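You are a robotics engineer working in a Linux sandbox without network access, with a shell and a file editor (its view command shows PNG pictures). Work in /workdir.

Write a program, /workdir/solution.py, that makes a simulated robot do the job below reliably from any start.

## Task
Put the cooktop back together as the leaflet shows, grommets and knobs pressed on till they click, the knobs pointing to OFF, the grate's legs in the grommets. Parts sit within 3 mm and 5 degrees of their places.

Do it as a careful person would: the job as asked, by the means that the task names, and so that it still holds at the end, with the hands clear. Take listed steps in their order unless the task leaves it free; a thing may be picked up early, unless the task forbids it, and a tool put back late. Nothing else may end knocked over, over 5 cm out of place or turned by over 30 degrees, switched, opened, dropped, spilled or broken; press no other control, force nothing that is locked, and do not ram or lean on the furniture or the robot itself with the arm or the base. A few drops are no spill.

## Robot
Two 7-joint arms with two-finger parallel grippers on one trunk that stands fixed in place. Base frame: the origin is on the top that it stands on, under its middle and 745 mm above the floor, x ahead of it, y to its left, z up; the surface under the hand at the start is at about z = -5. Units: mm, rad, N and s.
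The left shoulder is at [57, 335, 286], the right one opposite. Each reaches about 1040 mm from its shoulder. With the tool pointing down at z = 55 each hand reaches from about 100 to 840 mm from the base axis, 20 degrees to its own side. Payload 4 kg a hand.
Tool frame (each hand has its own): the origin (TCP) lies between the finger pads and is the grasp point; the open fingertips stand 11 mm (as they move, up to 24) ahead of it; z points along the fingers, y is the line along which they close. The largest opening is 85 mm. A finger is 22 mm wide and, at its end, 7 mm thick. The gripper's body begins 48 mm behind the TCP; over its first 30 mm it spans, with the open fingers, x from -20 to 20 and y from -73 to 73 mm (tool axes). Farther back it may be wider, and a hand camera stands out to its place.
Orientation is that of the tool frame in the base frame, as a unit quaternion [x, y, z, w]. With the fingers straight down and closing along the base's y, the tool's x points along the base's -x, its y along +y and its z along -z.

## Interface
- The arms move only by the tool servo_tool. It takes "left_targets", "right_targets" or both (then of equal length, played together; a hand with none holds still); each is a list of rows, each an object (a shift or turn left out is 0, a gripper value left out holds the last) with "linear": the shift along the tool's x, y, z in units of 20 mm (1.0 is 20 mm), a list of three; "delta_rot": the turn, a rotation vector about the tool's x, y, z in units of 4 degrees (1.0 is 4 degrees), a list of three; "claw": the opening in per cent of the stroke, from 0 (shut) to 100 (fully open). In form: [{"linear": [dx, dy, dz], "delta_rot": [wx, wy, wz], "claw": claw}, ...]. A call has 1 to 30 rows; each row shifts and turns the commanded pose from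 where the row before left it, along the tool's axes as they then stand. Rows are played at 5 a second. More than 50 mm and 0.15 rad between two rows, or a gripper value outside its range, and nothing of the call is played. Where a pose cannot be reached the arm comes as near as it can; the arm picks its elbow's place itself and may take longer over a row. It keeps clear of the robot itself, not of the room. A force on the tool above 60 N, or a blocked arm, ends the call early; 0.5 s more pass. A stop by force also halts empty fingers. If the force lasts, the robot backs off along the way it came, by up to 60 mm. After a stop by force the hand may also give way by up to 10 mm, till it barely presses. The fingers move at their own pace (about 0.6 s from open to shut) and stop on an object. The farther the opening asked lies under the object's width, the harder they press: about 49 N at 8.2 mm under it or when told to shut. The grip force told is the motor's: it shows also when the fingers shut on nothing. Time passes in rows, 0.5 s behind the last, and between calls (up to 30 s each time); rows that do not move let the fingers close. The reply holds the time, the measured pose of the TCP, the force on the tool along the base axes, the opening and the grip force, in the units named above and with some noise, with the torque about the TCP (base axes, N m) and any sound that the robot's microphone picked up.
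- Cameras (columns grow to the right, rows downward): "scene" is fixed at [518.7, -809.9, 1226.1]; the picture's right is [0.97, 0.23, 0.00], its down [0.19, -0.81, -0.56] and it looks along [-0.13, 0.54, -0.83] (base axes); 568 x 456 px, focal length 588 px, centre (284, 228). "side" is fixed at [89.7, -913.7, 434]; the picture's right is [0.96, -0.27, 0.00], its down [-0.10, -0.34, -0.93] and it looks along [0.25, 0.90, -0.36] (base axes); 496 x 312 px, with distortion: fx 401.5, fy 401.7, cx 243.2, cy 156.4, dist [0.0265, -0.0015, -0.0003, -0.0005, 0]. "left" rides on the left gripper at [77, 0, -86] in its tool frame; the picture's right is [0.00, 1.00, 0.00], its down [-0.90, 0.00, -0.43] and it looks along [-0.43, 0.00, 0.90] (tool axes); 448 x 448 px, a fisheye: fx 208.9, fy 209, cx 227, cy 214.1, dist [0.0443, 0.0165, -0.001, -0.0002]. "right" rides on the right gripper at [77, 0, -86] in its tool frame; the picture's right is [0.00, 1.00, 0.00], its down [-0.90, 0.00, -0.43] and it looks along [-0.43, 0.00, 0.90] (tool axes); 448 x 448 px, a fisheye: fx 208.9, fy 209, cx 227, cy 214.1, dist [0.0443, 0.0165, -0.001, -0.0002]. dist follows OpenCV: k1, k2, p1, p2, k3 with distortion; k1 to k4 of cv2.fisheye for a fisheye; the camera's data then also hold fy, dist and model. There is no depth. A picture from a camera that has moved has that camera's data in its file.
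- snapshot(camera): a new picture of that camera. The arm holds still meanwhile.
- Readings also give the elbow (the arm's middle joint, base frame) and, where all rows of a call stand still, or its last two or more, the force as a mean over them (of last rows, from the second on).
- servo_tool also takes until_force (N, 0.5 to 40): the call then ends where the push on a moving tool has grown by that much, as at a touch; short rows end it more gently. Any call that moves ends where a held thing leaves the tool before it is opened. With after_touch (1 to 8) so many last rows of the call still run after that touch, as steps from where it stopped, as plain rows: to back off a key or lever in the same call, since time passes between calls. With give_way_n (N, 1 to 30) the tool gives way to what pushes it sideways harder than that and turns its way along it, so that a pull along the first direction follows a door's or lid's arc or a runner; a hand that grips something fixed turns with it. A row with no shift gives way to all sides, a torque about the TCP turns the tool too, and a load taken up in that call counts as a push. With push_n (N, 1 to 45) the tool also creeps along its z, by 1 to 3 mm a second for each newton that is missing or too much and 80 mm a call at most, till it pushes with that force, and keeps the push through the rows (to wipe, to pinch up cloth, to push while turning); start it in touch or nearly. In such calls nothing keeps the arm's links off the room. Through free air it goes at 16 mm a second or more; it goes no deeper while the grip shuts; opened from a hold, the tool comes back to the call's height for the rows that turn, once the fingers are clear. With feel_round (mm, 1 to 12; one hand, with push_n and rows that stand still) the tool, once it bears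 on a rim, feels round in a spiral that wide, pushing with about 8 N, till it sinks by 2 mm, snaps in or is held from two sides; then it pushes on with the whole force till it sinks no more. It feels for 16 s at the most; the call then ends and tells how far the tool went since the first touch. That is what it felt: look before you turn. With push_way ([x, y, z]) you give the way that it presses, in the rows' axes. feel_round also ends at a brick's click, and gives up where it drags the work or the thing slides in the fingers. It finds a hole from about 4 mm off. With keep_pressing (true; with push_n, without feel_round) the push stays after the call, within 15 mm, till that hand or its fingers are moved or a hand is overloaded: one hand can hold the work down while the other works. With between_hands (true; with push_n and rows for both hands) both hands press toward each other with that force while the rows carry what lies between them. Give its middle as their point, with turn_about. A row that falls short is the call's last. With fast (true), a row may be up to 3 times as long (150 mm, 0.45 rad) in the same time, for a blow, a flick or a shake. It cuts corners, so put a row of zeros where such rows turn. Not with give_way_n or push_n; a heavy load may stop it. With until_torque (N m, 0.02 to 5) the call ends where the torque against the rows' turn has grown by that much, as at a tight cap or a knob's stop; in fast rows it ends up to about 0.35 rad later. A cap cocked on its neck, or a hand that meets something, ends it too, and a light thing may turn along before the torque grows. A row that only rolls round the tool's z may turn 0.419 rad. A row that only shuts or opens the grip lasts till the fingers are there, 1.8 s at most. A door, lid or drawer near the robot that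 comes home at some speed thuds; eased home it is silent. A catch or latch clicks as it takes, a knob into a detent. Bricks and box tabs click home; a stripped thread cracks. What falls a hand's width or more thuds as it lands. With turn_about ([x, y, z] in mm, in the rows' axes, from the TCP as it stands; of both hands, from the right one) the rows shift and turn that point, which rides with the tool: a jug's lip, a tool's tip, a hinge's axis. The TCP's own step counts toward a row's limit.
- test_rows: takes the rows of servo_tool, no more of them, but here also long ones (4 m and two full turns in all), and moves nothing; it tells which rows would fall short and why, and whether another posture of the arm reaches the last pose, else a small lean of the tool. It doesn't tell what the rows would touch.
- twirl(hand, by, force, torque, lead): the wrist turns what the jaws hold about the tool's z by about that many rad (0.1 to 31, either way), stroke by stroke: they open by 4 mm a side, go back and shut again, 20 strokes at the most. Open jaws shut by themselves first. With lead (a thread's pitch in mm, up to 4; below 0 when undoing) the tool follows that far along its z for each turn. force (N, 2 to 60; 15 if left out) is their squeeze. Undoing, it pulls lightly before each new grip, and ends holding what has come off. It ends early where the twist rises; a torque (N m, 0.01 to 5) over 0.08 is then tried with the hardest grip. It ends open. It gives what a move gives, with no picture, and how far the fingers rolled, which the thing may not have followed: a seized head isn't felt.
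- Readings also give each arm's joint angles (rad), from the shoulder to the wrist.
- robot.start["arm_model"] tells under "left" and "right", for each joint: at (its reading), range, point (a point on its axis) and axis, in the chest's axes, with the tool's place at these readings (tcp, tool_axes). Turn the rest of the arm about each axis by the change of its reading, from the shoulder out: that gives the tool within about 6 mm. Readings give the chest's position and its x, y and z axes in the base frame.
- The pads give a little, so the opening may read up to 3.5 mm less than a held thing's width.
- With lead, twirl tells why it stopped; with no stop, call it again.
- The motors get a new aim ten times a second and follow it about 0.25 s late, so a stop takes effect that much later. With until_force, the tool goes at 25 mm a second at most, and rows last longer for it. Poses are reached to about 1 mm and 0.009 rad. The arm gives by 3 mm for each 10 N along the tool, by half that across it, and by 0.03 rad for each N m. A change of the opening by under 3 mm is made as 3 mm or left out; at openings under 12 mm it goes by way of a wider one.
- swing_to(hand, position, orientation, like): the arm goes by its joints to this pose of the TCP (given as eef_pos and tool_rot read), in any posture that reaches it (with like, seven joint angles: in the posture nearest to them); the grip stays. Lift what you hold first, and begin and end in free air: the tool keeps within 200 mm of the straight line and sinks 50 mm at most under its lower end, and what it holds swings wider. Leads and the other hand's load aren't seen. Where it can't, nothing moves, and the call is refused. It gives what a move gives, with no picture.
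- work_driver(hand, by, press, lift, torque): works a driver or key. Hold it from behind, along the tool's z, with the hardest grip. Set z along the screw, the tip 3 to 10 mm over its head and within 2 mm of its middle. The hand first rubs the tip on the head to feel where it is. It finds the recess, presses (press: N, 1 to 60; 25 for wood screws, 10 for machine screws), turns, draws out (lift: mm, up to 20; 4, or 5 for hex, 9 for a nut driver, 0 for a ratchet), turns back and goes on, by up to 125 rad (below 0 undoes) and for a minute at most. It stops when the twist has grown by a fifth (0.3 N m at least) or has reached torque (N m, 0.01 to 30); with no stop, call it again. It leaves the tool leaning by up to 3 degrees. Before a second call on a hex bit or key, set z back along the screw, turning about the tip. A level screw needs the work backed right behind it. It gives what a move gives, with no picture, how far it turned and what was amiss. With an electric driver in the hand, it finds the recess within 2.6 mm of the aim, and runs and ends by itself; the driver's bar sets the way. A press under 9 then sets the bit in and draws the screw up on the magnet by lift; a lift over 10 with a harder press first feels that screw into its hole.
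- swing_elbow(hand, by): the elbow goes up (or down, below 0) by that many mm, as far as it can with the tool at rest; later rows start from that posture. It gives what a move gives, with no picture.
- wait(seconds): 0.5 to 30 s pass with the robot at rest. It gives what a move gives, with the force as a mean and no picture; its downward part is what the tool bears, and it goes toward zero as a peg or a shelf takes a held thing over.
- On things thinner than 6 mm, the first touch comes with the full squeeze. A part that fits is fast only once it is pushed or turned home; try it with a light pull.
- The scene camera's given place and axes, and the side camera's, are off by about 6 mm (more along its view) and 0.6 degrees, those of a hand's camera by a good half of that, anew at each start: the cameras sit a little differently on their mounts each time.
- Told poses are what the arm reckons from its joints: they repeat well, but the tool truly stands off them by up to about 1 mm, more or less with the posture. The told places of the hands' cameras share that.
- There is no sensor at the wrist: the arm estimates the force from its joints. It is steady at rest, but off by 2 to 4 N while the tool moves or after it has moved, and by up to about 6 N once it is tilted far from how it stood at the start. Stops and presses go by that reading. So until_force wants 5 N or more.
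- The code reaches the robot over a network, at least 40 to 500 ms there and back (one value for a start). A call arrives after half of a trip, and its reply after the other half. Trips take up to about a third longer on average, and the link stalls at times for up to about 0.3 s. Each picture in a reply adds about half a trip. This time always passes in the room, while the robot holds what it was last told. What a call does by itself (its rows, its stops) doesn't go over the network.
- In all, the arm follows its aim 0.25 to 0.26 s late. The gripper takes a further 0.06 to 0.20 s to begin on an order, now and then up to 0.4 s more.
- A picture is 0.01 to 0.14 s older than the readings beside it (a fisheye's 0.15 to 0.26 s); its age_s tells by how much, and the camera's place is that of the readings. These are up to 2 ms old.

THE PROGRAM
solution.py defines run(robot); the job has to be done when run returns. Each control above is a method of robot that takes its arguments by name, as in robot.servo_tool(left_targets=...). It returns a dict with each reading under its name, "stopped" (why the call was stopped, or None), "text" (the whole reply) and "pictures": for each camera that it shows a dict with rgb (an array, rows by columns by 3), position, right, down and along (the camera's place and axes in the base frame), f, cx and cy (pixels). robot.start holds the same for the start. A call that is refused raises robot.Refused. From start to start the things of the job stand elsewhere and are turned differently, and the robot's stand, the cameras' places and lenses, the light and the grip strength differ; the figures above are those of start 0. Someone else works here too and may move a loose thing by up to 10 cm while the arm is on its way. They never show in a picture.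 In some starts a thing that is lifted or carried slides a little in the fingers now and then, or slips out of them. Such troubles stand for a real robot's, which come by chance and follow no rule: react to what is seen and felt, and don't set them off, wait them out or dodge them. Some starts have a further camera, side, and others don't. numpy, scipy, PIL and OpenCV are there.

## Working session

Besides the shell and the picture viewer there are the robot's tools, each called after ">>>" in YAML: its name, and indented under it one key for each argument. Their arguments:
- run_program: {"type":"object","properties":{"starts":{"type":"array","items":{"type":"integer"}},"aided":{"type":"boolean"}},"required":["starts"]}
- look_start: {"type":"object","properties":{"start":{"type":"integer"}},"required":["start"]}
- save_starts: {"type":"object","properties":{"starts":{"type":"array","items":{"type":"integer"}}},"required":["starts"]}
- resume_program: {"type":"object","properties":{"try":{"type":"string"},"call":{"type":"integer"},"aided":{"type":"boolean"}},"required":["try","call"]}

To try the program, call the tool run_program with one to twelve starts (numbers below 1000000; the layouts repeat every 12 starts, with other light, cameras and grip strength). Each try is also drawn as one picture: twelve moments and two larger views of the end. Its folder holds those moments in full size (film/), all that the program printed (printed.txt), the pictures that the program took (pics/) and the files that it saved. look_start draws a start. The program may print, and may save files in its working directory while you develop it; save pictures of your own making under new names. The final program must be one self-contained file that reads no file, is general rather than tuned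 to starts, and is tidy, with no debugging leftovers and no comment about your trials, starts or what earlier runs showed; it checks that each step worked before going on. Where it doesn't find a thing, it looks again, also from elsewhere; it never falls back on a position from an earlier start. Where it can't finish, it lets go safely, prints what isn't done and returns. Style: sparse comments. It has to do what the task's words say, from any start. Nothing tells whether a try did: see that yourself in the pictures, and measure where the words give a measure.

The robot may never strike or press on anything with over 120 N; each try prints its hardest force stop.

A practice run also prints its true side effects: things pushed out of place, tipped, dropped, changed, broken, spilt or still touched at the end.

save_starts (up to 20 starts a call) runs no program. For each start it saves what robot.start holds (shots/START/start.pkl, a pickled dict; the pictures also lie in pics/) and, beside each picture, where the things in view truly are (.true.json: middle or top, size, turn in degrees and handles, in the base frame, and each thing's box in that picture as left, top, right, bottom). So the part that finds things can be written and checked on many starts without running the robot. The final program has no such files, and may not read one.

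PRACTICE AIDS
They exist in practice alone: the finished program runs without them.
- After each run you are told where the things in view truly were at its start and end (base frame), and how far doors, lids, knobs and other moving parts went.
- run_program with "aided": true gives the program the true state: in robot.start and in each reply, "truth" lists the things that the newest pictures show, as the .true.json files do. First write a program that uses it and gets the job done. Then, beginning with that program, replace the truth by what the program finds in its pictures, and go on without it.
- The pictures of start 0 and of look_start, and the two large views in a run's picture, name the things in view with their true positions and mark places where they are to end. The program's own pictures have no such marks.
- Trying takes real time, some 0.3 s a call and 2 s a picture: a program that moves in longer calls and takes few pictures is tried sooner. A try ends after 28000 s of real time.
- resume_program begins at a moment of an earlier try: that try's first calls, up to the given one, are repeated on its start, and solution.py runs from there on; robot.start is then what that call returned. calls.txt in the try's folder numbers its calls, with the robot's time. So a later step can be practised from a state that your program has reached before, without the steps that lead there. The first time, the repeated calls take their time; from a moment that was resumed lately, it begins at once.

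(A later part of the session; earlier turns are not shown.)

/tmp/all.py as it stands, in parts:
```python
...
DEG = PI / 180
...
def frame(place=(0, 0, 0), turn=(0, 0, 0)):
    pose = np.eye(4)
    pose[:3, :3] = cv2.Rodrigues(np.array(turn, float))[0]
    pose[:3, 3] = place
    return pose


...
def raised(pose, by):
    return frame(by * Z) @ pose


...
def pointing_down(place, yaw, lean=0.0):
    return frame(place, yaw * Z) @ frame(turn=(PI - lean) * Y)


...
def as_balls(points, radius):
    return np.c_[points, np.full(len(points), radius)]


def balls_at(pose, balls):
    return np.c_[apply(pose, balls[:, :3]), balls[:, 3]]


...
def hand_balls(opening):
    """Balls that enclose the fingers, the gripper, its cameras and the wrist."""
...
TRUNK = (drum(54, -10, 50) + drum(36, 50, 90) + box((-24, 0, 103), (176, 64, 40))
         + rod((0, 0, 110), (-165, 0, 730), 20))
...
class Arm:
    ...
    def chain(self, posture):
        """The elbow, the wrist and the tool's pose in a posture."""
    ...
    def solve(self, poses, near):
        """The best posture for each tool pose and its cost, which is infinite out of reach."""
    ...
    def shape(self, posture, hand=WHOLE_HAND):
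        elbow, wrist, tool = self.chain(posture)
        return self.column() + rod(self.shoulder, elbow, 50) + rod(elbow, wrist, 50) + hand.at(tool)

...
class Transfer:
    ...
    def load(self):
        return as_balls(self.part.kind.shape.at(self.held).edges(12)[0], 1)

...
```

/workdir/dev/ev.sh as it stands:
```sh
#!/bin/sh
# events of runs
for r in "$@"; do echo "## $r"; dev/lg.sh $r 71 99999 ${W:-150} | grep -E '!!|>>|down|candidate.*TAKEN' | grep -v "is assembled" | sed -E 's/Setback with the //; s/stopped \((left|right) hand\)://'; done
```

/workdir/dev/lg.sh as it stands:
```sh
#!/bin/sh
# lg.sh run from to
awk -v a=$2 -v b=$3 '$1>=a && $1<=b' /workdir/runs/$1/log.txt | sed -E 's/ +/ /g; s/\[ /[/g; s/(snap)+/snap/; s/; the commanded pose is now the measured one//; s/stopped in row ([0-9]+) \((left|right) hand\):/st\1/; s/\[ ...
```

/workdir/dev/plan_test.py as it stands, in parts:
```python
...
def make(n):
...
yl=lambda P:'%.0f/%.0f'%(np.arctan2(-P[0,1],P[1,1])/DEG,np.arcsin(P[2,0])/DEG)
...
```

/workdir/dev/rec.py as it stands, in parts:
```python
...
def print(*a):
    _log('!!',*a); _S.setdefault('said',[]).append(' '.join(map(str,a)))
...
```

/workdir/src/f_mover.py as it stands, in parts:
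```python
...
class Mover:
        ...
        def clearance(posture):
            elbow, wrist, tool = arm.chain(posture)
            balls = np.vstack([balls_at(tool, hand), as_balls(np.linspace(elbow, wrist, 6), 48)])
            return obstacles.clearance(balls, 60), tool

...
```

```bash
cd /workdir; for s in 35 36 43 48 49 50 51 52 53; do grep -hE "touched|explored" runs/022_start$s/log.txt | sed -E 's/ +/ /g' | cut -c1-190; done; dev/ev.sh 022_start36 022_start43 022_start48 022_start49 022_start50; cat runs/022_start33/log.txt
```

```text
 70 130 touched w 0.0 g 34.8 F[-0.6 1.5 -0.1] stopped in row 19 (left hand): h 0.1
 71 131 explored [ 2. -1.4 0.6 2.2 -3.4 0.4 -0.4 0.2] [-1. -0.3 7. 0.6 0.7 4.8 -0.6 -0.4] [352.1 73.8 -1.7] []
 70 120 touched w 0.0 g 37.1 F[ 2.4 0.3 -0.3] stopped in row 20 (left hand): h -0.7
 71 122 explored [-0.2 -4.4 -0.5 3.2 -1.8 -2.4 -1.1 -0.1] [ 1.7 1.4 -1.7 -4.3 -0.2 -3.3 -1.2 -0.7] [307.1 27.7 -2.4] []
 72 143 touched w 0.0 g 29.4 F[-0.2 2.8 2.3] stopped in row 15 (left hand): h 3.0
 73 144 explored [ 2.4 -3.8 -3.4 -0.7 -0.6 1.9 -1. 0. ] [-0.2 -3.3 -3.6 -4.2 -3.4 -1.1 -0.9 0.3] [342.9 168.6 -2.3] []
 72 137 touched w 0.0 g 29.9 F[-0.1 1.4 2.1] stopped in row 18 (left hand): h 0.6
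 73 139 explored [ 1.1 1. -2.2 -2.1 1.2 2.3 -0.4 0. ] [-0.2 -1.9 -1.7 0.4 -1.4 1. -0.9 -0.7] [307.6 26.9 -1.3] []
 73 142 touched w 0.0 g 28.1 F[-0.9 -1.1 1.9] stopped in row 18 (left hand): h 0.4
 74 144 explored [ 0.7 -0.5 0.4 -0.5 1.1 0.1 -0.8 0. ] [-2.3 -0.9 -3.6 -0.1 -0. 2.3 -1.5 -0.2] [343.9 12.8 -1.3] []
 72 162 touched w 0.0 g 33.6 F[-0.6 0.2 1.4] stopped in row 17 (left hand): h 0.6
 73 164 explored [ 1.2 1.4 -7.1 0.8 1.4 2.5 -0.9 -0.6] [ 1. 3.7 -1.6 -1.7 -2. -0.6 -1.2 -0.5] [284.7 86.3 -7.7] []
 70 124 touched w 0.0 g 34.6 F[-0.7 1.1 1.2] stopped in row 18 (left hand): h -0.1
 71 126 explored [-0.2 -1.2 0.7 -2.2 -2.4 1.9 -0.9 0.3] [-3.9 0.6 -1.2 1.2 -1.8 -0. -0.9 0. ] [345.7 219.1 -6.5] []
 71 134 touched w 0.0 g 34.4 F[-1. -1.2 0.6] stopped in row 19 (left hand): h 0.2
 72 136 explored [ 1.4 -1. 0.9 1.2 -1.3 -2.6 -1.4 0.3] [-1.2 -1.4 -1.6 0.4 -1.3 2.2 -0.3 -0.4] [343.6 132.8 -2.4] []
 72 124 touched w 0.0 g 31.4 F[-0.5 1. 0.1] stopped in row 19 (left hand): h 0.2
 73 126 explored [ 2.2 -1. -6.5 -2.4 0.7 1.2 0.1 0.1] [ 0.7 0.3 -0.1 -1.8 1.1 -2.3 -0.5 -0.6] [311. 10.7 -7.2] []
## 022_start36
 71 122 candidate grommet [540.9 250.9 6.6] tilt 0 0.94 TAKEN
 71 122 candidate grommet [138.1 135.6 6.6] tilt 0 0.93 TAKEN
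 71 122 candidate drip ring [405.5 -375.9 7.6] tilt 0 0.93 TAKEN
 71 122 candidate grommet [442.9 232.2 6.6] tilt 0 0.92 TAKEN
 71 122 candidate small cap [623. -294.1 4.6] tilt 0 0.92 TAKEN
 71 122 candidate large cap [381. -229.7 4.6] tilt 0 0.92 TAKEN
 71 122 candidate knob [222.1 297.6 11.1] tilt 0 0.91 TAKEN
 71 122 candidate grate [378.3 490.4 20.1] tilt 0 0.91 TAKEN
 71 122 candidate grommet [136.2 347.3 6.6] tilt 0 0.90 TAKEN
 71 122 candidate knob [132.9 247.4 11.1] tilt 0 0.89 TAKEN
 71 122 candidate drip ring [237.2 -351.3 7.6] tilt 0 0.87 TAKEN
 71 122 candidate small crown [121.3 -221.2 10.6] tilt 0 0.84 TAKEN
 71 122 candidate large crown [66.8 -75.2 10.6] tilt 0 0.81 TAKEN
 182 309 !! grommet: the right arm refused a swing: it found no way there; nothing moved.
 185 311 !! grommet: the right arm refused a swing: it found no way there; nothing moved.
 189 315 !! grommet: the right arm refused a swing: it found no way there; nothing moved.
 250 413 candidate drip ring [279. -314.8 7.6] tilt 0 0.95 TAKEN
 251 415 !! drip ring: a drip ring was no longer in its place.
## 022_start43
 73 144 candidate drip ring [364.2 -238.9 7.7] tilt 0 0.96 TAKEN
 73 144 candidate large cap [39.4 129.9 4.7] tilt 0 0.93 TAKEN
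 73 144 candidate small cap [513.7 -147.9 4.7] tilt 0 0.93 TAKEN
 73 144 candidate knob [194.8 357.1 11.2] tilt 0 0.90 TAKEN
 73 144 candidate small crown [395.3 -79.4 10.7] tilt 0 0.87 TAKEN
 73 144 candidate grommet [251.8 601. 6.7] tilt 0 0.87 TAKEN
 73 144 candidate grommet [260. 520.9 6.7] tilt 0 0.86 TAKEN
 73 144 candidate drip ring [207.1 -182.4 7.7] tilt 0 0.86 TAKEN
 73 144 candidate knob [162.6 112.8 11.2] tilt 0 0.85 TAKEN
 73 144 candidate grommet [494.3 214.7 6.7] tilt 0 0.84 TAKEN
 73 144 candidate grate [575.8 551.2 20.2] tilt 0 0.84 TAKEN
 73 144 candidate grommet [508.1 432.3 6.7] tilt 0 0.80 TAKEN
 73 144 candidate large crown [299.6 -63.6 10.7] tilt 0 0.80 TAKEN
 309 550 down w 54.0 g 37.2 F[-1.2 1.1 2.2] st16 true[0.8 0.4 8.9] tilt 0/0
 323 567 candidate large crown [299.9 -64.4 10.5] tilt 0 0.76 TAKEN
 335 613 !! large crown: it did not go into its seat.
 506 896 >> servo_tool None st3 the held thing left the tool
## 022_start48
 73 139 candidate small cap [623. -295.5 5.7] tilt 0 0.96 TAKEN
 73 139 candidate knob [222.8 296.7 12.2] tilt 0 0.94 TAKEN
 73 139 candidate drip ring [405.7 -376.8 8.7] tilt 0 0.94 TAKEN
 73 139 candidate grommet [138.8 134.9 7.7] tilt 0 0.93 TAKEN
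 73 139 candidate knob [133.5 247. 12.2] tilt 0 0.92 TAKEN
 73 139 candidate grommet [443.5 231.2 7.7] tilt 0 0.91 TAKEN
 73 139 candidate grommet [542. 249.6 7.7] tilt 0 0.91 TAKEN
 73 139 candidate grommet [136.6 346.9 7.7] tilt 0 0.91 TAKEN
 73 139 candidate drip ring [237.2 -352.3 8.7] tilt 0 0.90 TAKEN
 73 139 candidate grate [379.3 489.7 21.2] tilt 0 0.90 TAKEN
 73 139 candidate large cap [381.2 -230.8 5.7] tilt 0 0.87 TAKEN
 73 139 candidate small crown [121.6 -222.2 11.7] tilt 0 0.74 TAKEN
 73 139 candidate large crown [67.5 -76. 11.7] tilt 0 0.71 TAKEN
 187 354 !! grommet: the right arm refused a swing: it found no way there; nothing moved.
 190 356 !! grommet: the right arm refused a swing: it found no way there; nothing moved.
 194 362 !! grommet: the right arm refused a swing: it found no way there; nothing moved.
 509 894 candidate knob [209.5 290.3 12.2] tilt 0 0.93 TAKEN
 509 894 !! knob: it slipped out of the fingers.
## 022_start49
 74 144 candidate grommet [553.2 330.4 7.7] tilt 0 0.96 TAKEN
 74 144 candidate small cap [574.6 -300.5 5.7] tilt 0 0.95 TAKEN
 74 144 candidate grommet [152.6 320.4 7.7] tilt 0 0.95 TAKEN
 74 144 candidate drip ring [260.1 -371.9 8.7] tilt 0 0.94 TAKEN
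 74 144 candidate large cap [302.1 -225.2 5.7] tilt 0 0.93 TAKEN
 74 144 candidate grate [390.9 498.8 21.2] tilt 0 0.92 TAKEN
 74 144 candidate grommet [190.4 98.2 7.7] tilt 0 0.92 TAKEN
 74 144 candidate drip ring [428.7 -270.1 8.7] tilt 0 0.90 TAKEN
 74 144 candidate knob [133.4 82.7 12.2] tilt 0 0.90 TAKEN
 74 144 candidate grommet [457. 227.3 7.7] tilt 0 0.89 TAKEN
 74 144 candidate small crown [527.3 -452.3 11.7] tilt 0 0.85 TAKEN
 74 144 candidate knob [486.3 123.6 12.2] tilt 0 0.82 TAKEN
 74 144 candidate large crown [170.5 -81.7 11.7] tilt 0 0.80 TAKEN
 344 620 candidate large cap [217.9 -203.9 5.7] tilt 0 0.98 TAKEN
 344 620 !! large cap: the fingers did not close on it.
## 022_start50
 73 164 candidate grommet [505.5 455.4 1.3] tilt 0 0.98 TAKEN
 73 164 candidate grommet [141.4 249.1 1.3] tilt 0 0.97 TAKEN
 73 164 candidate small cap [495.8 -186.4 -0.7] tilt 0 0.96 TAKEN
 73 164 candidate grommet [507.7 411.1 1.3] tilt 0 0.95 TAKEN
 73 164 candidate grommet [389.2 295.3 1.3] tilt 0 0.95 TAKEN
 73 164 candidate large cap [220.8 -116.8 -0.7] tilt 0 0.94 TAKEN
 73 164 candidate drip ring [472.6 -329.9 2.3] tilt 0 0.94 TAKEN
 73 164 candidate grate [245.7 527.9 14.8] tilt 0 0.93 TAKEN
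 73 164 candidate knob [264.5 249.6 5.8] tilt 0 0.93 TAKEN
 73 164 candidate knob [214.7 338.4 5.8] tilt 0 0.90 TAKEN
 73 164 candidate small crown [455.4 -101.6 5.3] tilt 0 0.90 TAKEN
 73 164 candidate drip ring [300.2 -299.3 2.3] tilt 0 0.88 TAKEN
 73 164 candidate large crown [136.3 -161.7 5.3] tilt 0 0.82 TAKEN
 120 278 >> swing_to None  the held thing left the tool
 135 299 candidate grommet [429.5 318.8 0.9] tilt 92 0.83 TAKEN
 135 299 !! grommet: the left arm stopped on its way:  the held thing left the tool.
 154 336 candidate grommet [482.8 517.3 1.2] tilt 89 0.89 TAKEN
 155 339 !! grommet: a grommet was no longer in its place.
 259 558 down w 13.5 g 15.8 F[-2.3 -0.3 0.5] snap st18 true[-0.6 -0.4 0. ] tilt 54/56
 273 580 candidate grommet [499.9 659.3 0.4] tilt 53 0.92 TAKEN
 485 960 >> servo_tool None st5 the held thing left the tool
 502 988 candidate grate [244.5 525.4 14.7] tilt 0 0.91 TAKEN
 502 988 !! grate: it slipped out of the fingers.
  39    57 !! Stopped: no cooktop stands within reach. Not mounted: grommet, grommet, grommet, grommet, drip ring, drip ring, large crown, small crown, large cap, small cap, grate, knob, knob.
```

View /workdir/runs/022_start33/film.png

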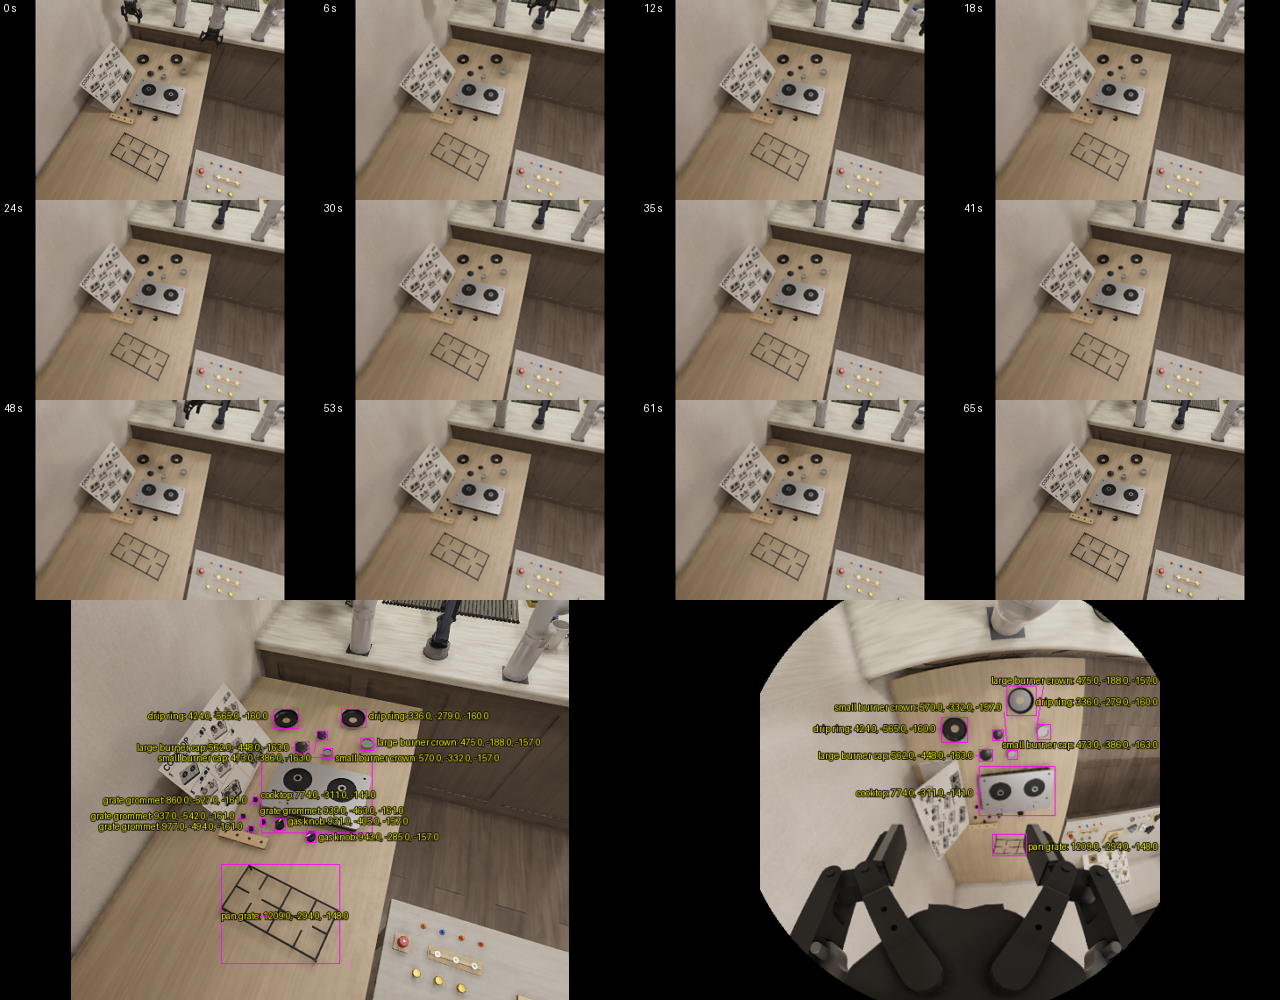

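```bash
cd /workdir && dev/lg.sh 022_start36 160 215 200; echo; dev/lg.sh 022_start43 74 345 170 | grep -vE "candidate|confirm|gripped|mounted"
```

```text
 164 272 touch w 17.6 g 32.5 F[-0.8 0.6 -0.2] st8 h 6.0 true[0.4 0.3 -0.4] tilt 1/0
 165 281 felt w 16.8 g 30.4 F[1.1 0. 0.8] st6 h 1.2 true[1. -0.2 0.1] tilt 2/1
 172 293 pressed w 0.0 g 36.1 F[-1.8 3.4 23.6] snap h 1.3 true[-0.2 -0.5 0.4] tilt 0/0
 176 297 mounted fit 0.91/1.00 [-0.2 -0.5 -0. ] [-0. -0. 1.2] true[-0.2 -0.5 0.4] tilt 0/0
 176 297 ===== grommet [136.2 347.3 6.6] right yaw 165 lean -15 -> yaw -162 lean -15 open 34 cost 2.9
 181 307 recover w 33.6 g 0.1 F[0.4 0.7 1.4] place=[523.4 -74.5 393.1]
 182 309 !! Setback with the grommet: the right arm refused a swing: it found no way there; nothing moved.
 182 309 ===== grommet [136.2 347.3 6.6] right yaw 150 lean -30 -> yaw -162 lean -30 open 34 cost 3.3
 184 310 recover w 33.6 g 0.0 F[0.5 0.7 1.4] place=[523.6 -75.1 393.5]
 185 311 !! Setback with the grommet: the right arm refused a swing: it found no way there; nothing moved.
 185 311 ===== grommet [136.2 347.3 6.6] right yaw 180 lean -15 -> yaw -162 lean -15 open 34 cost 3.9
 188 314 recover w 33.6 g 0.1 F[1. 1. 1.] place=[410.7 188. 269.7]
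 189 315 !! Setback with the grommet: the right arm refused a swing: it found no way there; nothing moved.
 189 315 ===== grommet [136.2 347.3 6.6] left yaw 0 lean 45 -> yaw -177 lean 45 open 34 cost 4.0
 196 327 confirm fit 0.85/1.00 [0.5 -0.1 0. ]  true[-0.8 -0.2 0.4] tilt 0/0
 199 332 confirm fit 0.66/1.00 [-0.3 -0.2 0. ]  true[-0.5 0. 0.4] tilt 0/0
 202 337 gripped w 14.0 g 14.5 F[-0.8 -0.9 2.2] snap true[0.7 0.1 0. ] tilt 0/0
 206 341 held w 14.0 g 14.5 F[-0.3 -1.3 -2.5] snap true[0.2 0.2 0. ] tilt 0/0
 211 349 held w 14.0 g 14.7 F[1.3 3.7 0.2] true[-0.5 0.3 -0.4] tilt 0/0
 211 349 hob 0.92/0.79 [0.47, -0.28, -0.11] 0.24
 213 354 touch w 18.0 g 42.4 F[0.7 1.2 1.3] st13 h 2.6 true[-0.3 -0.3 -0.2] tilt 0/0

 89 196 held w 14.4 g 13.5 F[-1.7 3.4 0.4] true[-0.3 0.4 0.4] tilt 0/0
 92 199 held w 14.4 g 12.6 F[1.3 4.3 -0.7] true[0.3 0.2 0.7] tilt 0/0
 92 199 hob 0.97/0.28 [-0.3, 0.49, 0.03] -0.24
 96 206 touch w 17.7 g 23.4 F[1.3 1.5 1.4] st11 h 1.5 true[-0.4 0.3 0.2] tilt 0/0
 102 218 pressed w 0.0 g 27.1 F[-5.9 3.6 27.1] snap h 1.2 true[0.2 0.1 -0.7] tilt 0/0
 106 222 ===== grommet [260. 520.9 6.7] left yaw -60 lean -0 -> yaw -141 lean -0 open 34 cost 0.5
 120 243 held w 14.1 g 12.7 F[0.1 2.7 0. ] snap true[0.5 0.5 -0.6] tilt 0/0
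 124 250 held w 14.1 g 12.9 F[-0.2 3.3 0. ] true[-0.5 0.7 -0. ] tilt 0/0
 124 250 hob 0.96/0.48 [-0.15, 0.9, -0.01] -0.21
 126 255 touch w 17.3 g 23.8 F[1.3 2.8 2.3] st14 h 0.6 true[-0.1 0.2 -0.7] tilt 0/0
 132 267 pressed w 0.0 g 26.6 F[-7.1 6. 24.4] h 1.5 true[0.3 0.2 0.3] tilt 1/0
 133 270 pressed w 0.0 g 26.6 F[-10.8 12.4 47.6] snap h 1.5 true[0.3 0.2 -0.7] tilt 0/0
 137 274 ===== grommet [251.8 601. 6.7] left yaw -45 lean -0 -> yaw -96 lean -0 open 34 cost 0.8
 152 298 held w 14.4 g 13.5 F[-0.7 2.3 -2.2] snap true[-0.1 0.3 0.5] tilt 0/0
 156 303 held w 14.4 g 12.9 F[-1. 3.1 0.5] true[-0.6 0.8 0.2] tilt 0/0
 156 303 hob 0.80/0.29 [0.08, 0.25, 0.08] -0.00
 160 309 touch w 17.7 g 23.6 F[-0.4 3.5 1.7] st9 h 5.6 true[-0.4 0.5 0.4] tilt 0/0
 161 317 felt w 18.1 g 24.5 F[-2.9 3. 1.1] st6 h 1.1 true[0.2 0.5 -0.1] tilt 1/1
 167 329 pressed w 0.0 g 27.0 F[-2.5 3.3 26.1] snap h 1.3 true[0.3 0.2 -0.7] tilt 0/0
 171 333 ===== grommet [494.3 214.7 6.7] left yaw -165 lean -0 -> yaw -141 lean -0 open 34 cost 0.9
 185 355 held w 14.4 g 12.5 F[1. 1.9 -0.7] snap true[-0.4 -0.1 0.6] tilt 0/0
 189 362 held w 14.4 g 12.5 F[0.3 3.3 -0.5] true[-1.1 -0.1 -0.3] tilt 1/0
 189 362 hob 0.95/0.46 [0.46, 0.74, 0.08] -0.12
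 196 370 touch w 17.7 g 23.8 F[1. 1.3 1.7] st8 h 5.9 true[-0.9 0.9 -0.3] tilt 1/0
 197 380 felt w 17.7 g 24.2 F[-1.2 2.1 0.2] st6 h 1.1 true[-1.1 0.2 -0.2] tilt 1/1
 203 391 pressed w 0.0 g 26.7 F[-1.9 7.6 25.3] h 1.3 true[0.4 0.3 0.3] tilt 1/0
 204 394 pressed w 0.0 g 26.9 F[-5.1 11.3 44.5] snap h 1.3 true[0.4 0.3 -0.7] tilt 0/0
 208 398 ===== drip ring [207.1 -182.4 7.7] left yaw -150 lean -0 -> yaw -96 lean -0 open 18.5 cost 0.4
 222 417 held w 3.2 g 32.2 F[0.7 2.8 -1.3] snap true[-0.6 0. 1.1] tilt 0/0
 222 417 sag w 3.2 g 32.2 F[0.7 2.8 -1.3] snap fit 0.86/0.57 [0.6 -0.4 -1.3] [-0.3 -0.3 -0.3] true[-0.6 0. 1.1] tilt 0/0
 226 423 held w 3.2 g 32.7 F[-0.2 0.6 -0.1] true[-1.4 0.9 1.7] tilt 1/0
 226 423 sag w 3.2 g 32.7 F[-0.2 0.6 -0.1] true[-1.4 0.9 1.7] tilt 1/0
 226 423 hob 0.91/0.28 [-0.18, 0.94, 0.06] -0.17
 233 434 touch w 3.2 g 32.3 F[0. 2.2 0.3] st21 h 1.4 true[-1.1 0.8 1.6] tilt 0/0
 250 455 hob 0.92/0.74 [1.02, -0.5, -0.2] -0.21
 250 455 ===== drip ring [364.2 -238.9 7.7] left yaw 165 lean 0 -> yaw -172 lean 0 open 18.5 cost 0.5
 264 476 held w 2.1 g 30.4 F[0.1 1.7 -2. ] true[0.1 -0.3 0.4] tilt 1/0
 264 476 sag w 2.1 g 30.4 F[0.1 1.7 -2. ] fit 0.87/0.58 [1.6 -0.3 -2. ] [-0.1 -0.4 -0.7] true[0.1 -0.3 0.4] tilt 1/0
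 268 482 held w 2.1 g 31.6 F[1.2 1.1 -2. ] true[-1.1 0.6 2.3] tilt 1/0
 268 482 sag w 2.1 g 31.6 F[1.2 1.1 -2. ] true[-1.1 0.6 2.3] tilt 1/0
 268 482 hob 0.71/0.34 [-0.57, 0.83, 0.11] 0.09
 270 488 touch w 2.1 g 31.2 F[0. 3.2 1.3] st20 h 2.2 true[-0.6 1.2 2.1] tilt 0/0
 275 494 ===== large crown [299.6 -63.6 10.7] left yaw 150 lean 0 -> yaw -157 lean -0 open 70 cost 0.3
 290 514 held w 54.0 g 37.3 F[1. 0.5 -1.9] true[0.1 0.2 8.5] tilt 0/0
 294 520 held w 54.0 g 36.8 F[0.5 0.2 -0.8] true[0.8 0.2 8.3] tilt 0/0
 294 520 hob 0.73/0.29 [-0.97, 1.04, 0.09] 0.14
 296 523 touch w 54.0 g 36.9 F[-0.8 3.3 0.7] st3 h 19.5 true[0.8 0.1 8. ] tilt 0/0
 297 526 felt w 54.0 g 36.4 F[-1.2 3.1 2.8] st6 h 8.1 true[0.4 0.4 8.6] tilt 0/1
 300 529 held w 54.0 g 37.5 F[0.3 2. -1. ] true[0.6 -0.2 8.6] tilt 1/0
 300 529 hob 0.73/0.29 [-0.98, 1.08, 0.09] 0.18
 302 532 touch w 54.0 g 36.6 F[-0.6 2.1 2.1] st3 h 19.2 true[0.8 0. 7.7] tilt 1/0
 303 537 felt w 54.0 g 36.4 F[-0.1 2.7 1.4] st6 h 8.0 true[1. 0.7 8.5] tilt 0/0
 304 539 recover w 54.0 g 36.8 F[1.2 2.8 -2.1] place=[378.4 250.2 110.4]
 309 550 down w 54.0 g 37.2 F[-1.2 1.1 2.2] st16 true[0.8 0.4 8.9] tilt 0/0
 335 613 hob 0.90/0.54 [-1.18, 0.29, -0.08] 0.00
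 335 613 !! Setback with the large crown: it did not go into its seat.
 335 613 ===== large crown [299.9 -64.4 10.5] left yaw -135 lean -0 -> yaw -22 lean -0 open 70 cost 0.9
```

View /workdir/runs/022_start50/film.png

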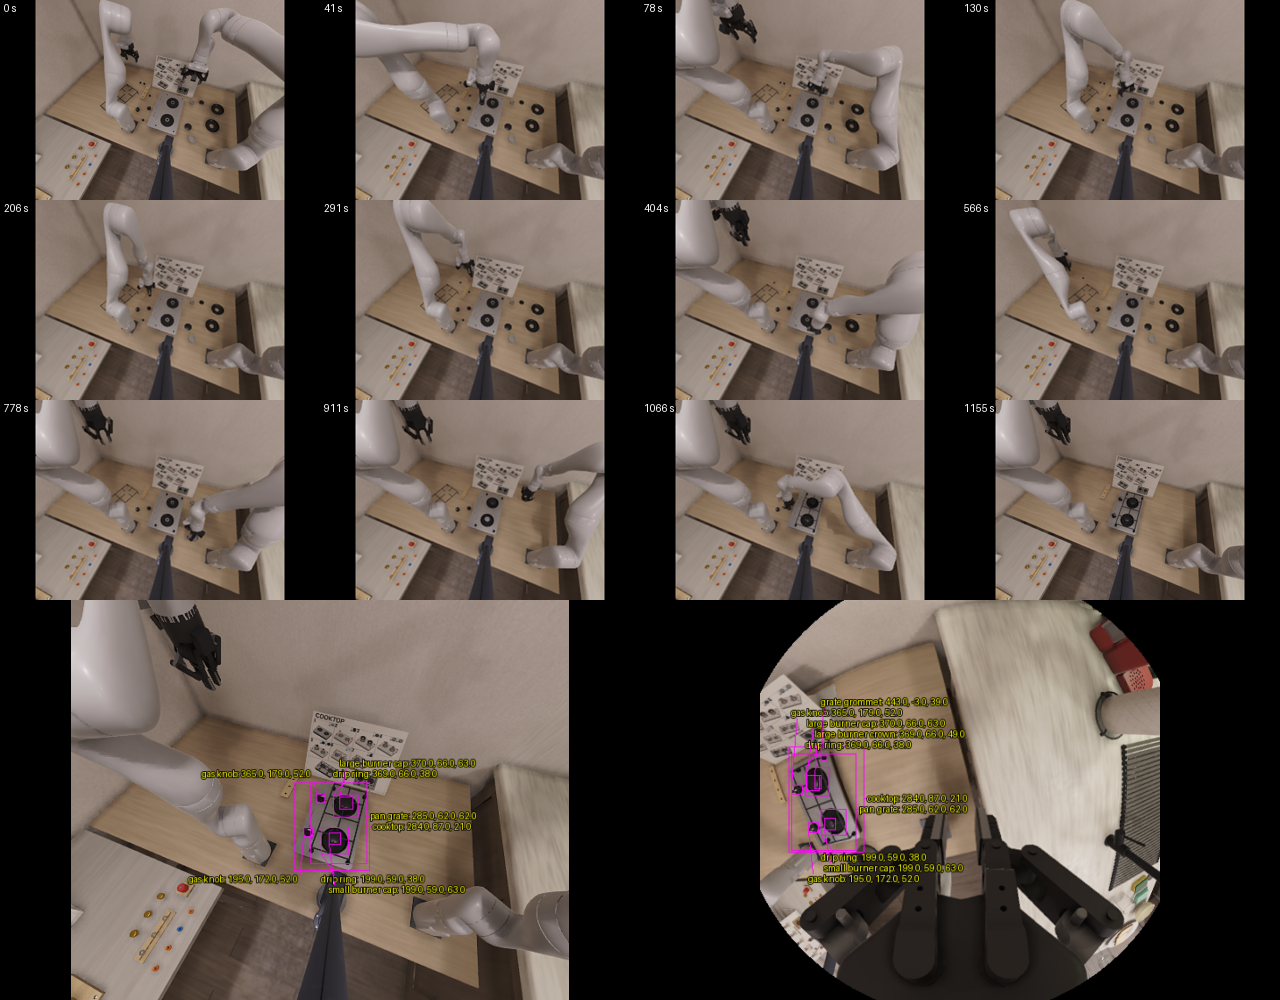

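```bash
cd /workdir && dev/lg.sh 022_start43 420 600 170 | grep -vE "candidate|confirm|gripped"; python - <<'EOF'
import pickle
s,log=pickle.load(open('/workdir/runs/022_start50/rec.pkl','rb'))
for c,p,r,t in log[-2:]:
    print(r['n'],[x['centre'] for x in t if 'grommet' in x['name'] and 'block' not in x['name']])
EOF
```

```text
 433 758 held w 43.5 g 37.0 F[-0.7 2.2 -2.6] true[0.4 -0.7 -0.1] tilt 0/0
 437 764 held w 43.5 g 36.3 F[1.5 1.2 -1.8] true[-0.3 0.1 -0.6] tilt 0/0
 437 764 hob 0.85/0.28 [0.02, 1.07, 0.08] 0.10
 441 771 touch w 43.5 g 36.8 F[-0.3 1. 2.4] st12 h -0.1 true[-0.4 -0.7 0.4] tilt 0/0
 446 776 mounted fit 0.64/1.00 [0.3 0.7 -0. ] [-0. 0. 1.1] true[0.1 -0.2 -0.4] tilt 0/0
 446 776 ===== grate [575.8 551.2 20.2] left yaw -3 lean -0 -> yaw -97 lean -0 open 22 cost 1.1
 461 798 held w 5.5 g 35.6 F[-0.9 3. -4.4] true[-0.3 -0.7 0.1] tilt 0/0 yaw 0.2
 461 798 sag w 5.5 g 35.6 F[-0.9 3. -4.4] fit 0.82/0.38 [0.6 -0.1 -1.1] [0.1 -0.5 0.1] true[-0.3 -0.7 0.1] tilt 0/0 yaw 0.2
 466 813 held w 5.5 g 35.1 F[0.8 1.3 -2.9] true[-0.6 0.8 0.9] tilt 0/0 yaw 0.5
 466 813 sag w 5.5 g 35.1 F[0.8 1.3 -2.9] fit 0.74/0.38 [-0.2 -0.1 -0. ] [0.1 -0.1 -0. ] true[-0.6 0.8 0.9] tilt 0/0 yaw 0.5
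 466 813 hob 0.96/0.14 [0.14, 0.79, -0.02] 0.06
 473 822 touch w 5.5 g 35.7 F[0.9 1.7 -0.8] st13 h 1.7 true[-0.8 0.2 1.5] tilt 0/0 yaw 0.4
 478 827 mounted fit 0.72/0.67 [0.9 0.8 0. ]  true[1.5 0.4 0.1] tilt 0/0 yaw 0.5
 478 827 ===== knob [162.6 112.8 11.2] right yaw -176 lean -0 -> yaw -7 lean -0 open 28 cost 1.7
 496 857 held w 12.0 g 36.7 F[2.7 -1. -0.2] true[-1.1 0.7 0.6] tilt 0/0 yaw -0.5
 499 868 held w 12.0 g 36.3 F[1.5 -2. 0.5] true[-1.8 -0.5 4.7] tilt 1/0 yaw -0.3
 499 868 hob 0.74/0.16 [-0.12, 0.53, 0.04] 0.12
 501 871 touch w 12.0 g 37.8 F[-0.1 -1.7 0.9] st7 h 12.2 true[-2.2 0.1 5. ] tilt 2/0 yaw -0.5
 502 889 felt w 12.0 g 36.7 F[-5.9 12. 8.3] h 5.9 true[-1.6 -0.7 4.8] tilt 3/3 yaw -0.5
 503 892 pushed w 12.0 g 36.9 F[-11.4 -3.7 44.8] snap h 4.9 true[-1.8 0. 4.7] tilt 2/4 yaw -0.5
 506 896 >> servo_tool None st3 the held thing left the tool
 508 897 mounted fit 0.34/0.87 [-1.3 0.7 -0. ] [0. -0. 3.2] true[-1.2 -5.8 0.1] tilt 0/0 yaw 0.5
 521 917 hob 0.87/0.38 [0.11, -3.7, 0.13] 1.01
 521 917 ===== knob [194.8 357.1 11.2] right yaw -67 lean 15 -> yaw 175 lean 15 open 28 cost 1.6
 535 936 held w 12.0 g 36.1 F[1.8 -2.3 0.5] snap true[0.4 0.3 0.6] tilt 0/0 yaw 0.0
 539 947 held w 12.0 g 36.8 F[2.1 -1.7 0.8] true[1. 0.2 0.4] tilt 0/0 yaw -0.6
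 539 947 hob 0.94/0.23 [-0.18, -0.41, 0.03] 0.10
 541 952 touch w 12.0 g 37.0 F[1.1 -1.6 1.2] stopped in row 14 (right hand) h 1.2 true[0.9 -0.1 0.5] tilt 0/0 yaw -0.6
 542 955 pushed w 12.0 g 36.6 F[-4.2 -15.3 46.2] snap h 0.0 true[0.2 0.3 0.1] tilt 0/0 yaw -0.4
 547 961 mounted fit 0.84/0.90 [-0.4 0.3 -0. ] [0. 0. -0.6] true[-0.3 -0.1 -0. ] tilt 0/0 yaw -0.5
 547 961 !! The cooktop is assembled.
572 [[443.0, -3.0, 39.0], [437.0, 141.0, 39.0], [127.0, 129.0, 39.0]]
580 [[443.0, -3.0, 39.0], [437.0, 141.0, 39.0], [127.0, 128.0, 39.0]]
```

```bash
cd /workdir && python - <<'EOF'
import pickle
s,log=pickle.load(open('/workdir/runs/022_start50/rec.pkl','rb'))
for c,p,r,t in log[-16:]:
    print(r['n'],[x['centre'] for x in t if 'grommet' in x['name'] and 'block' not in x['name'] and x['centre'][0]<200 and x['centre'][1]<50])
EOF
grep -n "" runs/022_start36/calls.txt | sed -n 176,192p | cut -c1-330
```

```text
502 [[133.0, -16.0, 39.0]]
506 []
509 []
516 []
520 []
527 []
534 []
537 []
544 []
547 []
555 []
559 [[133.0, -16.0, 39.0]]
562 [[133.0, -16.0, 39.0]]
569 [[133.0, -16.0, 39.0]]
572 []
580 []
176:176 297.2 s snapshot
177:177 298.7 s servo_tool
178:178 301.3 s swing_to
179:179 304.0 s swing_to
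180:180 307.4 s swing_to
181:181 308.6 s wait
182:182 309.7 s servo_tool
183:183 310.9 s wait
184:184 312.0 s servo_tool
185:185 314.1 s swing_to
186:186 315.2 s wait
187:187 316.8 s servo_tool
188:188 319.5 s swing_to
189:189 322.0 s swing_to
190:190 324.2 s swing_to
191:191 326.3 s swing_to
192:192 327.4 s wait
```

```bash
cd /workdir && grep -c "refused" runs/0{17,18,19,20,22}*/log.txt | grep -v ":0"; cat dev/plan_test.py; cat dev/t2.py
```

```text
runs/019_start24/log.txt:3
runs/019_start30/log.txt:7
runs/020_start29/log.txt:1
runs/020_start36/log.txt:3
runs/022_start36/log.txt:3
runs/022_start48/log.txt:3
from off import *
import off
cal=pickle.load(open('/tmp/cal.pkl','rb'))
def make(n):
    start=pickle.load(open(f'/workdir/shots/{n}/start.pkl','rb'))
    job=Job(Fake(start));_,hob,tb,leaf=cal[n];T=layouts.truth(n)
    sc=job.scene=Scene(TRUNK+union(a.column() for a in job.arms));sc.hob=hob;sc.untouched=False;z=sc.level
    t=[t for t in T if t['name']=='leaflet'][0];leaf=frame((*t['centre'][:2],z),(t['yaw']+90)*DEG*Z)@frame(-95*X)
    sc.leaflet=LEAFLET.at(leaf);sc.furniture=sc.leaflet.grown(4)+WALL_AND_COUNTER.at(tb);sc.off_table=OFF_TABLE.at(tb)
    t=[t for t in T if t['name']=='grommet block'][0];sc.block=BLOCK.at(frame((*t['centre'][:2],z),(t['yaw']+90)*DEG*Z))
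    z0=[t for t in T if t['name']=='cooktop'][0]['foot_top_z'][0]
    for t in T:
        if t['name'] in NAMES: k=NAMES[t['name']];sc.loose.append(Part(k,k.resting((*t['centre'][:2],z+t['foot_top_z'][0]-z0),t['yaw']*DEG,t['tilt'])))
    for a in job.arms:
        a.posture=a.rest;a.pose=a.chain(a.rest)[2]
        def swing(q,a=a): a.posture=q;a.pose=a.aim=a.chain(q)[2];job.zs.append(round(a.pose[2,3]));return True
        a.swing=swing
    job.zs=[]
    return job
yl=lambda P:'%.0f/%.0f'%(np.arctan2(-P[0,1],P[1,1])/DEG,np.arcsin(P[2,0])/DEG)
def step(job,kind,place,show=2):
    sc=job.scene;t0=time.time();out=[];ok=False
    goals=[sc.hob@frame(place,y*Z) for y in circle(kind.turns)];worst=0
    for it in range(5):
        parts=sc.loose_parts(kind)
        d=job.best_transfer(parts,kind.grips,goals);q=d or job.making_room(parts)
        if not q: out.append(f'NO PLAN {parts[0].middle.round()}');break
        a=q.arm;p=q.part;worst=max(worst,q.cost)
        out.append(f"{'' if p.kind is kind else p.kind.name}{p.middle[:2].round()} t{tilt_of(p.pose)/DEG:.0f} {a.side[0]} {yl(p.pose@q.grip.pose)}>{yl(q.goal@q.grip.pose)} c{q.cost:.1f}")
        try:
            a.opening=q.opening;job.go(a,raised(p.pose@q.grip.pose,HIGH_LOOK));sc.loose.remove(p);a.opening=q.grip.width
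            a.swing(a.solve(raised(p.pose@q.grip.pose,60),a.posture)[0][0]);q.held=inv(q.grip.pose)
            job.go(a,raised(q.goal@q.grip.pose,kind.entry+HOVER),q.load())
        except Setback as e:
            out.append(str(e))
            if p not in sc.loose: sc.loose.append(p)
            continue
        if q is d: ok=True;break
        t=round(tilt_of(q.goal)/DEG);p.pose=q.goal
        if t in(70,60): p.pose=p.kind.resting(np.r_[p.middle[:2],sc.level],np.arctan2(q.goal[0,2],-q.goal[1,2]),{70:0,60:36}[t])
        sc.loose.append(p)
    if not ok or worst>show or (len(out)>1 and show<9): print('  ','ok' if ok else 'FAIL',kind.name,' | '.join(out),'%.1fs'%(time.time()-t0),flush=True)
    if not ok and parts[0] in sc.loose: sc.loose.remove(parts[0])
    sc.mounted.append(Part(kind,goals[0]));return ok,time.time()-t0,len(out)
def rnd(seed):
    rng=np.random.default_rng(seed);job=make((list(range(11))+[23])[seed%12]);sc=job.scene
    i=rng.choice([3,3,3,6,7,8,9,12]);kind,place=STEPS[i]
    for k,pl in STEPS[:i]: sc.loose.remove(sc.loose_parts(k)[rng.integers(len(sc.loose_parts(k)))]);sc.mounted.append(Part(k,sc.hob@frame(pl)))
    p=sc.loose_parts(kind)[0];tilt=rng.choice([t for t in kind.tilts if t not in(0,60,70)]);m=p.middle
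    around=sc.things(p)+sc.furniture+sc.off_table+TRUNK+union(a.column() for a in job.arms)
    while 1:
        p.pose=kind.resting(np.r_[m[:2]+rng.uniform(-70,70,2),sc.level],rng.uniform(0,7),tilt)
        if around.clearance(as_balls([p.middle],kind.radius))>1: break
    return (kind.name.split()[-1],tilt,*step(job,kind,place,99))
if __name__=='__main__':
    if sys.argv[1:2]==['r']:
        from multiprocessing import Pool
        R=Pool(2).map(rnd,range(int(sys.argv[2])),1)
        for k in sorted({r[:2] for r in R}):
            v=np.array([r[2:] for r in R if r[:2]==k],float);print(k,len(v),v.mean(0),v.max(0))
    else:
      for n in [int(a) for a in sys.argv[1:]] or list(range(11))+[23]:
        job=make(n);print(n)
        for kind,place in STEPS: step(job,kind,place,3)
from plan_test import *
def w(seed):
    rng=np.random.default_rng(seed);n=(list(range(11))+[23])[seed%12];job=make(n);sc=job.scene
    i=[3,3,7,9,12][seed%5];kind,place=STEPS[i]
    for k,pl in STEPS[:i]: sc.loose.remove(sc.loose_parts(k)[0]);sc.mounted.append(Part(k,sc.hob@frame(pl)))
    p=sc.loose_parts(kind)[0];tilt=rng.choice([0,56,92]) if i==3 else 0
    ly=apply(inv(cal[n][2]),sc.leaflet.poses[0,:3,3])[1];d=rng.uniform(0,25);e=rng.uniform(30,120)
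    p.pose=kind.resting(np.r_[apply(cal[n][2],(-kind.radius-d,ly+(210+kind.radius+e)*(1 if i in(3,12) else -1),0))[:2],sc.level],rng.uniform(0,7),tilt)
    return f"{kind.name[-5:]} d{d:.0f} e{e:.0f} {step(job,kind,place,99)[0]}"
from multiprocessing import Pool
print([x for x in Pool(2).map(w,range(60),1) if "False" in x])grep: runs/017*/log.txt: No such file or directory
grep: runs/018*/log.txt: No such file or directory
```

```bash
cd /workdir && grep -B3 "refused" runs/019_start30/log.txt runs/020_start29/log.txt | grep -E "=====|refused" | sed -E 's/ +/ /g' | cut -c1-170; cat > dev/t.py <<'EOF'
from plan_test import *
job=make(0);sc=job.scene;a=job.arms[0];o=job.arms[1]
print(a.shoulder,o.shoulder,o.chain(o.rest)[:2],o.chain(o.rest)[2][:3,3])
for yaw,lean in((165,-15),(150,-30),(180,-15)):
    P=pointing_down((136,347,9),yaw*DEG,-lean*DEG)@frame(-23*Z)
    if abs(np.arcsin(P[2,0])/DEG-lean)>1: P=pointing_down((136,347,9),yaw*DEG,lean*DEG)@frame(-23*Z)
    P=raised(P,85);q=a.solve(P,a.rest)[0][0];e,w,t=a.chain(q)
    print(yl(P),q.round(2),e.round(),w.round())
    for nm,b in(('hand',balls_at(t,hand_balls(34))),('fore',as_balls(np.linspace(e,w,6),48)),('upper',as_balls(np.linspace(a.shoulder,e,8),48))):
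        print('  ',nm,round(o.shape(o.rest).clearance(b,200)),round(TRUNK.clearance(b,200)))
EOF
cd dev && python t.py
```

```text
runs/019_start30/log.txt- 249 446 ===== grommet [111.2 120.7 52.1] right yaw 160 lean 66 -> yaw 117 lean -45 open 34 cost 5.7
runs/019_start30/log.txt: 257 464 !! Setback with the grommet: the right arm refused a swing: it found no way there; nothing moved.
runs/019_start30/log.txt- 257 464 ===== grommet [111.2 120.7 52.1] right yaw -20 lean -51 -> yaw 162 lean 60 open 34 cost 5.8
runs/019_start30/log.txt: 261 470 !! Setback with the grommet: the right arm refused a swing: it found no way there; nothing moved.
runs/019_start30/log.txt- 261 470 ===== grommet [111.2 120.7 52.1] right yaw -19 lean -45 -> yaw -91 lean 66 open 34 cost 4.8
runs/019_start30/log.txt: 264 473 !! Setback with the grommet: the right arm refused a swing: it found no way there; nothing moved.
runs/019_start30/log.txt- 264 473 ===== grommet [111.2 120.7 52.1] right yaw 160 lean 66 -> yaw 132 lean -45 open 34 cost 6.4
runs/019_start30/log.txt: 267 475 !! Setback with the grommet: the right arm refused a swing: it found no way there; nothing moved.
runs/019_start30/log.txt- 267 475 ===== grommet [111.2 120.7 52.1] right yaw 160 lean 66 -> yaw 132 lean -45 open 34 cost 7.9
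runs/019_start30/log.txt: 270 478 !! Setback with the grommet: the right arm refused a swing: it found no way there; nothing moved.
runs/019_start30/log.txt- 270 478 ===== grommet [111.2 120.7 52.1] right yaw -20 lean -51 -> yaw 177 lean 60 open 34 cost 8.6
runs/019_start30/log.txt: 273 480 !! Setback with the grommet: the right arm refused a swing: it found no way there; nothing moved.
runs/019_start30/log.txt- 273 480 ===== grommet [111.2 120.7 52.1] right yaw 160 lean 51 -> yaw 117 lean -60 open 34 cost 9.1
runs/019_start30/log.txt: 276 482 !! Setback with the grommet: the right arm refused a swing: it found no way there; nothing moved.
runs/020_start29/log.txt: 248 470 !! Setback with the grommet: the left arm refused a swing: it found no way there; nothing moved.
[  60.1 -330.   285.9] [ 60.1 330.  285.9] (array([  4.91, 299.85, 701.97]), array([250.73, 434.14, 844.54])) [302.45 462.4  540.7 ]
165/-15 [1.33 1.07 0.   0.74 0.27 1.33 1.53] [147.  28. 489.] [219. 325. 415.]
   hand 10 200
   fore 74 173
   upper 200 146
150/-30 [1.22 0.98 0.   1.04 0.59 1.1  1.47] [182.  -1. 519.] [280. 264. 382.]
   hand 10 200
   fore 121 200
   upper 200 181
180/-15 [1.34 1.15 0.   0.55 0.26 1.5  1.31] [150.  44. 457.] [222. 347. 415.]
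   hand 12 200
   fore 70 170
   upper 198 138
```

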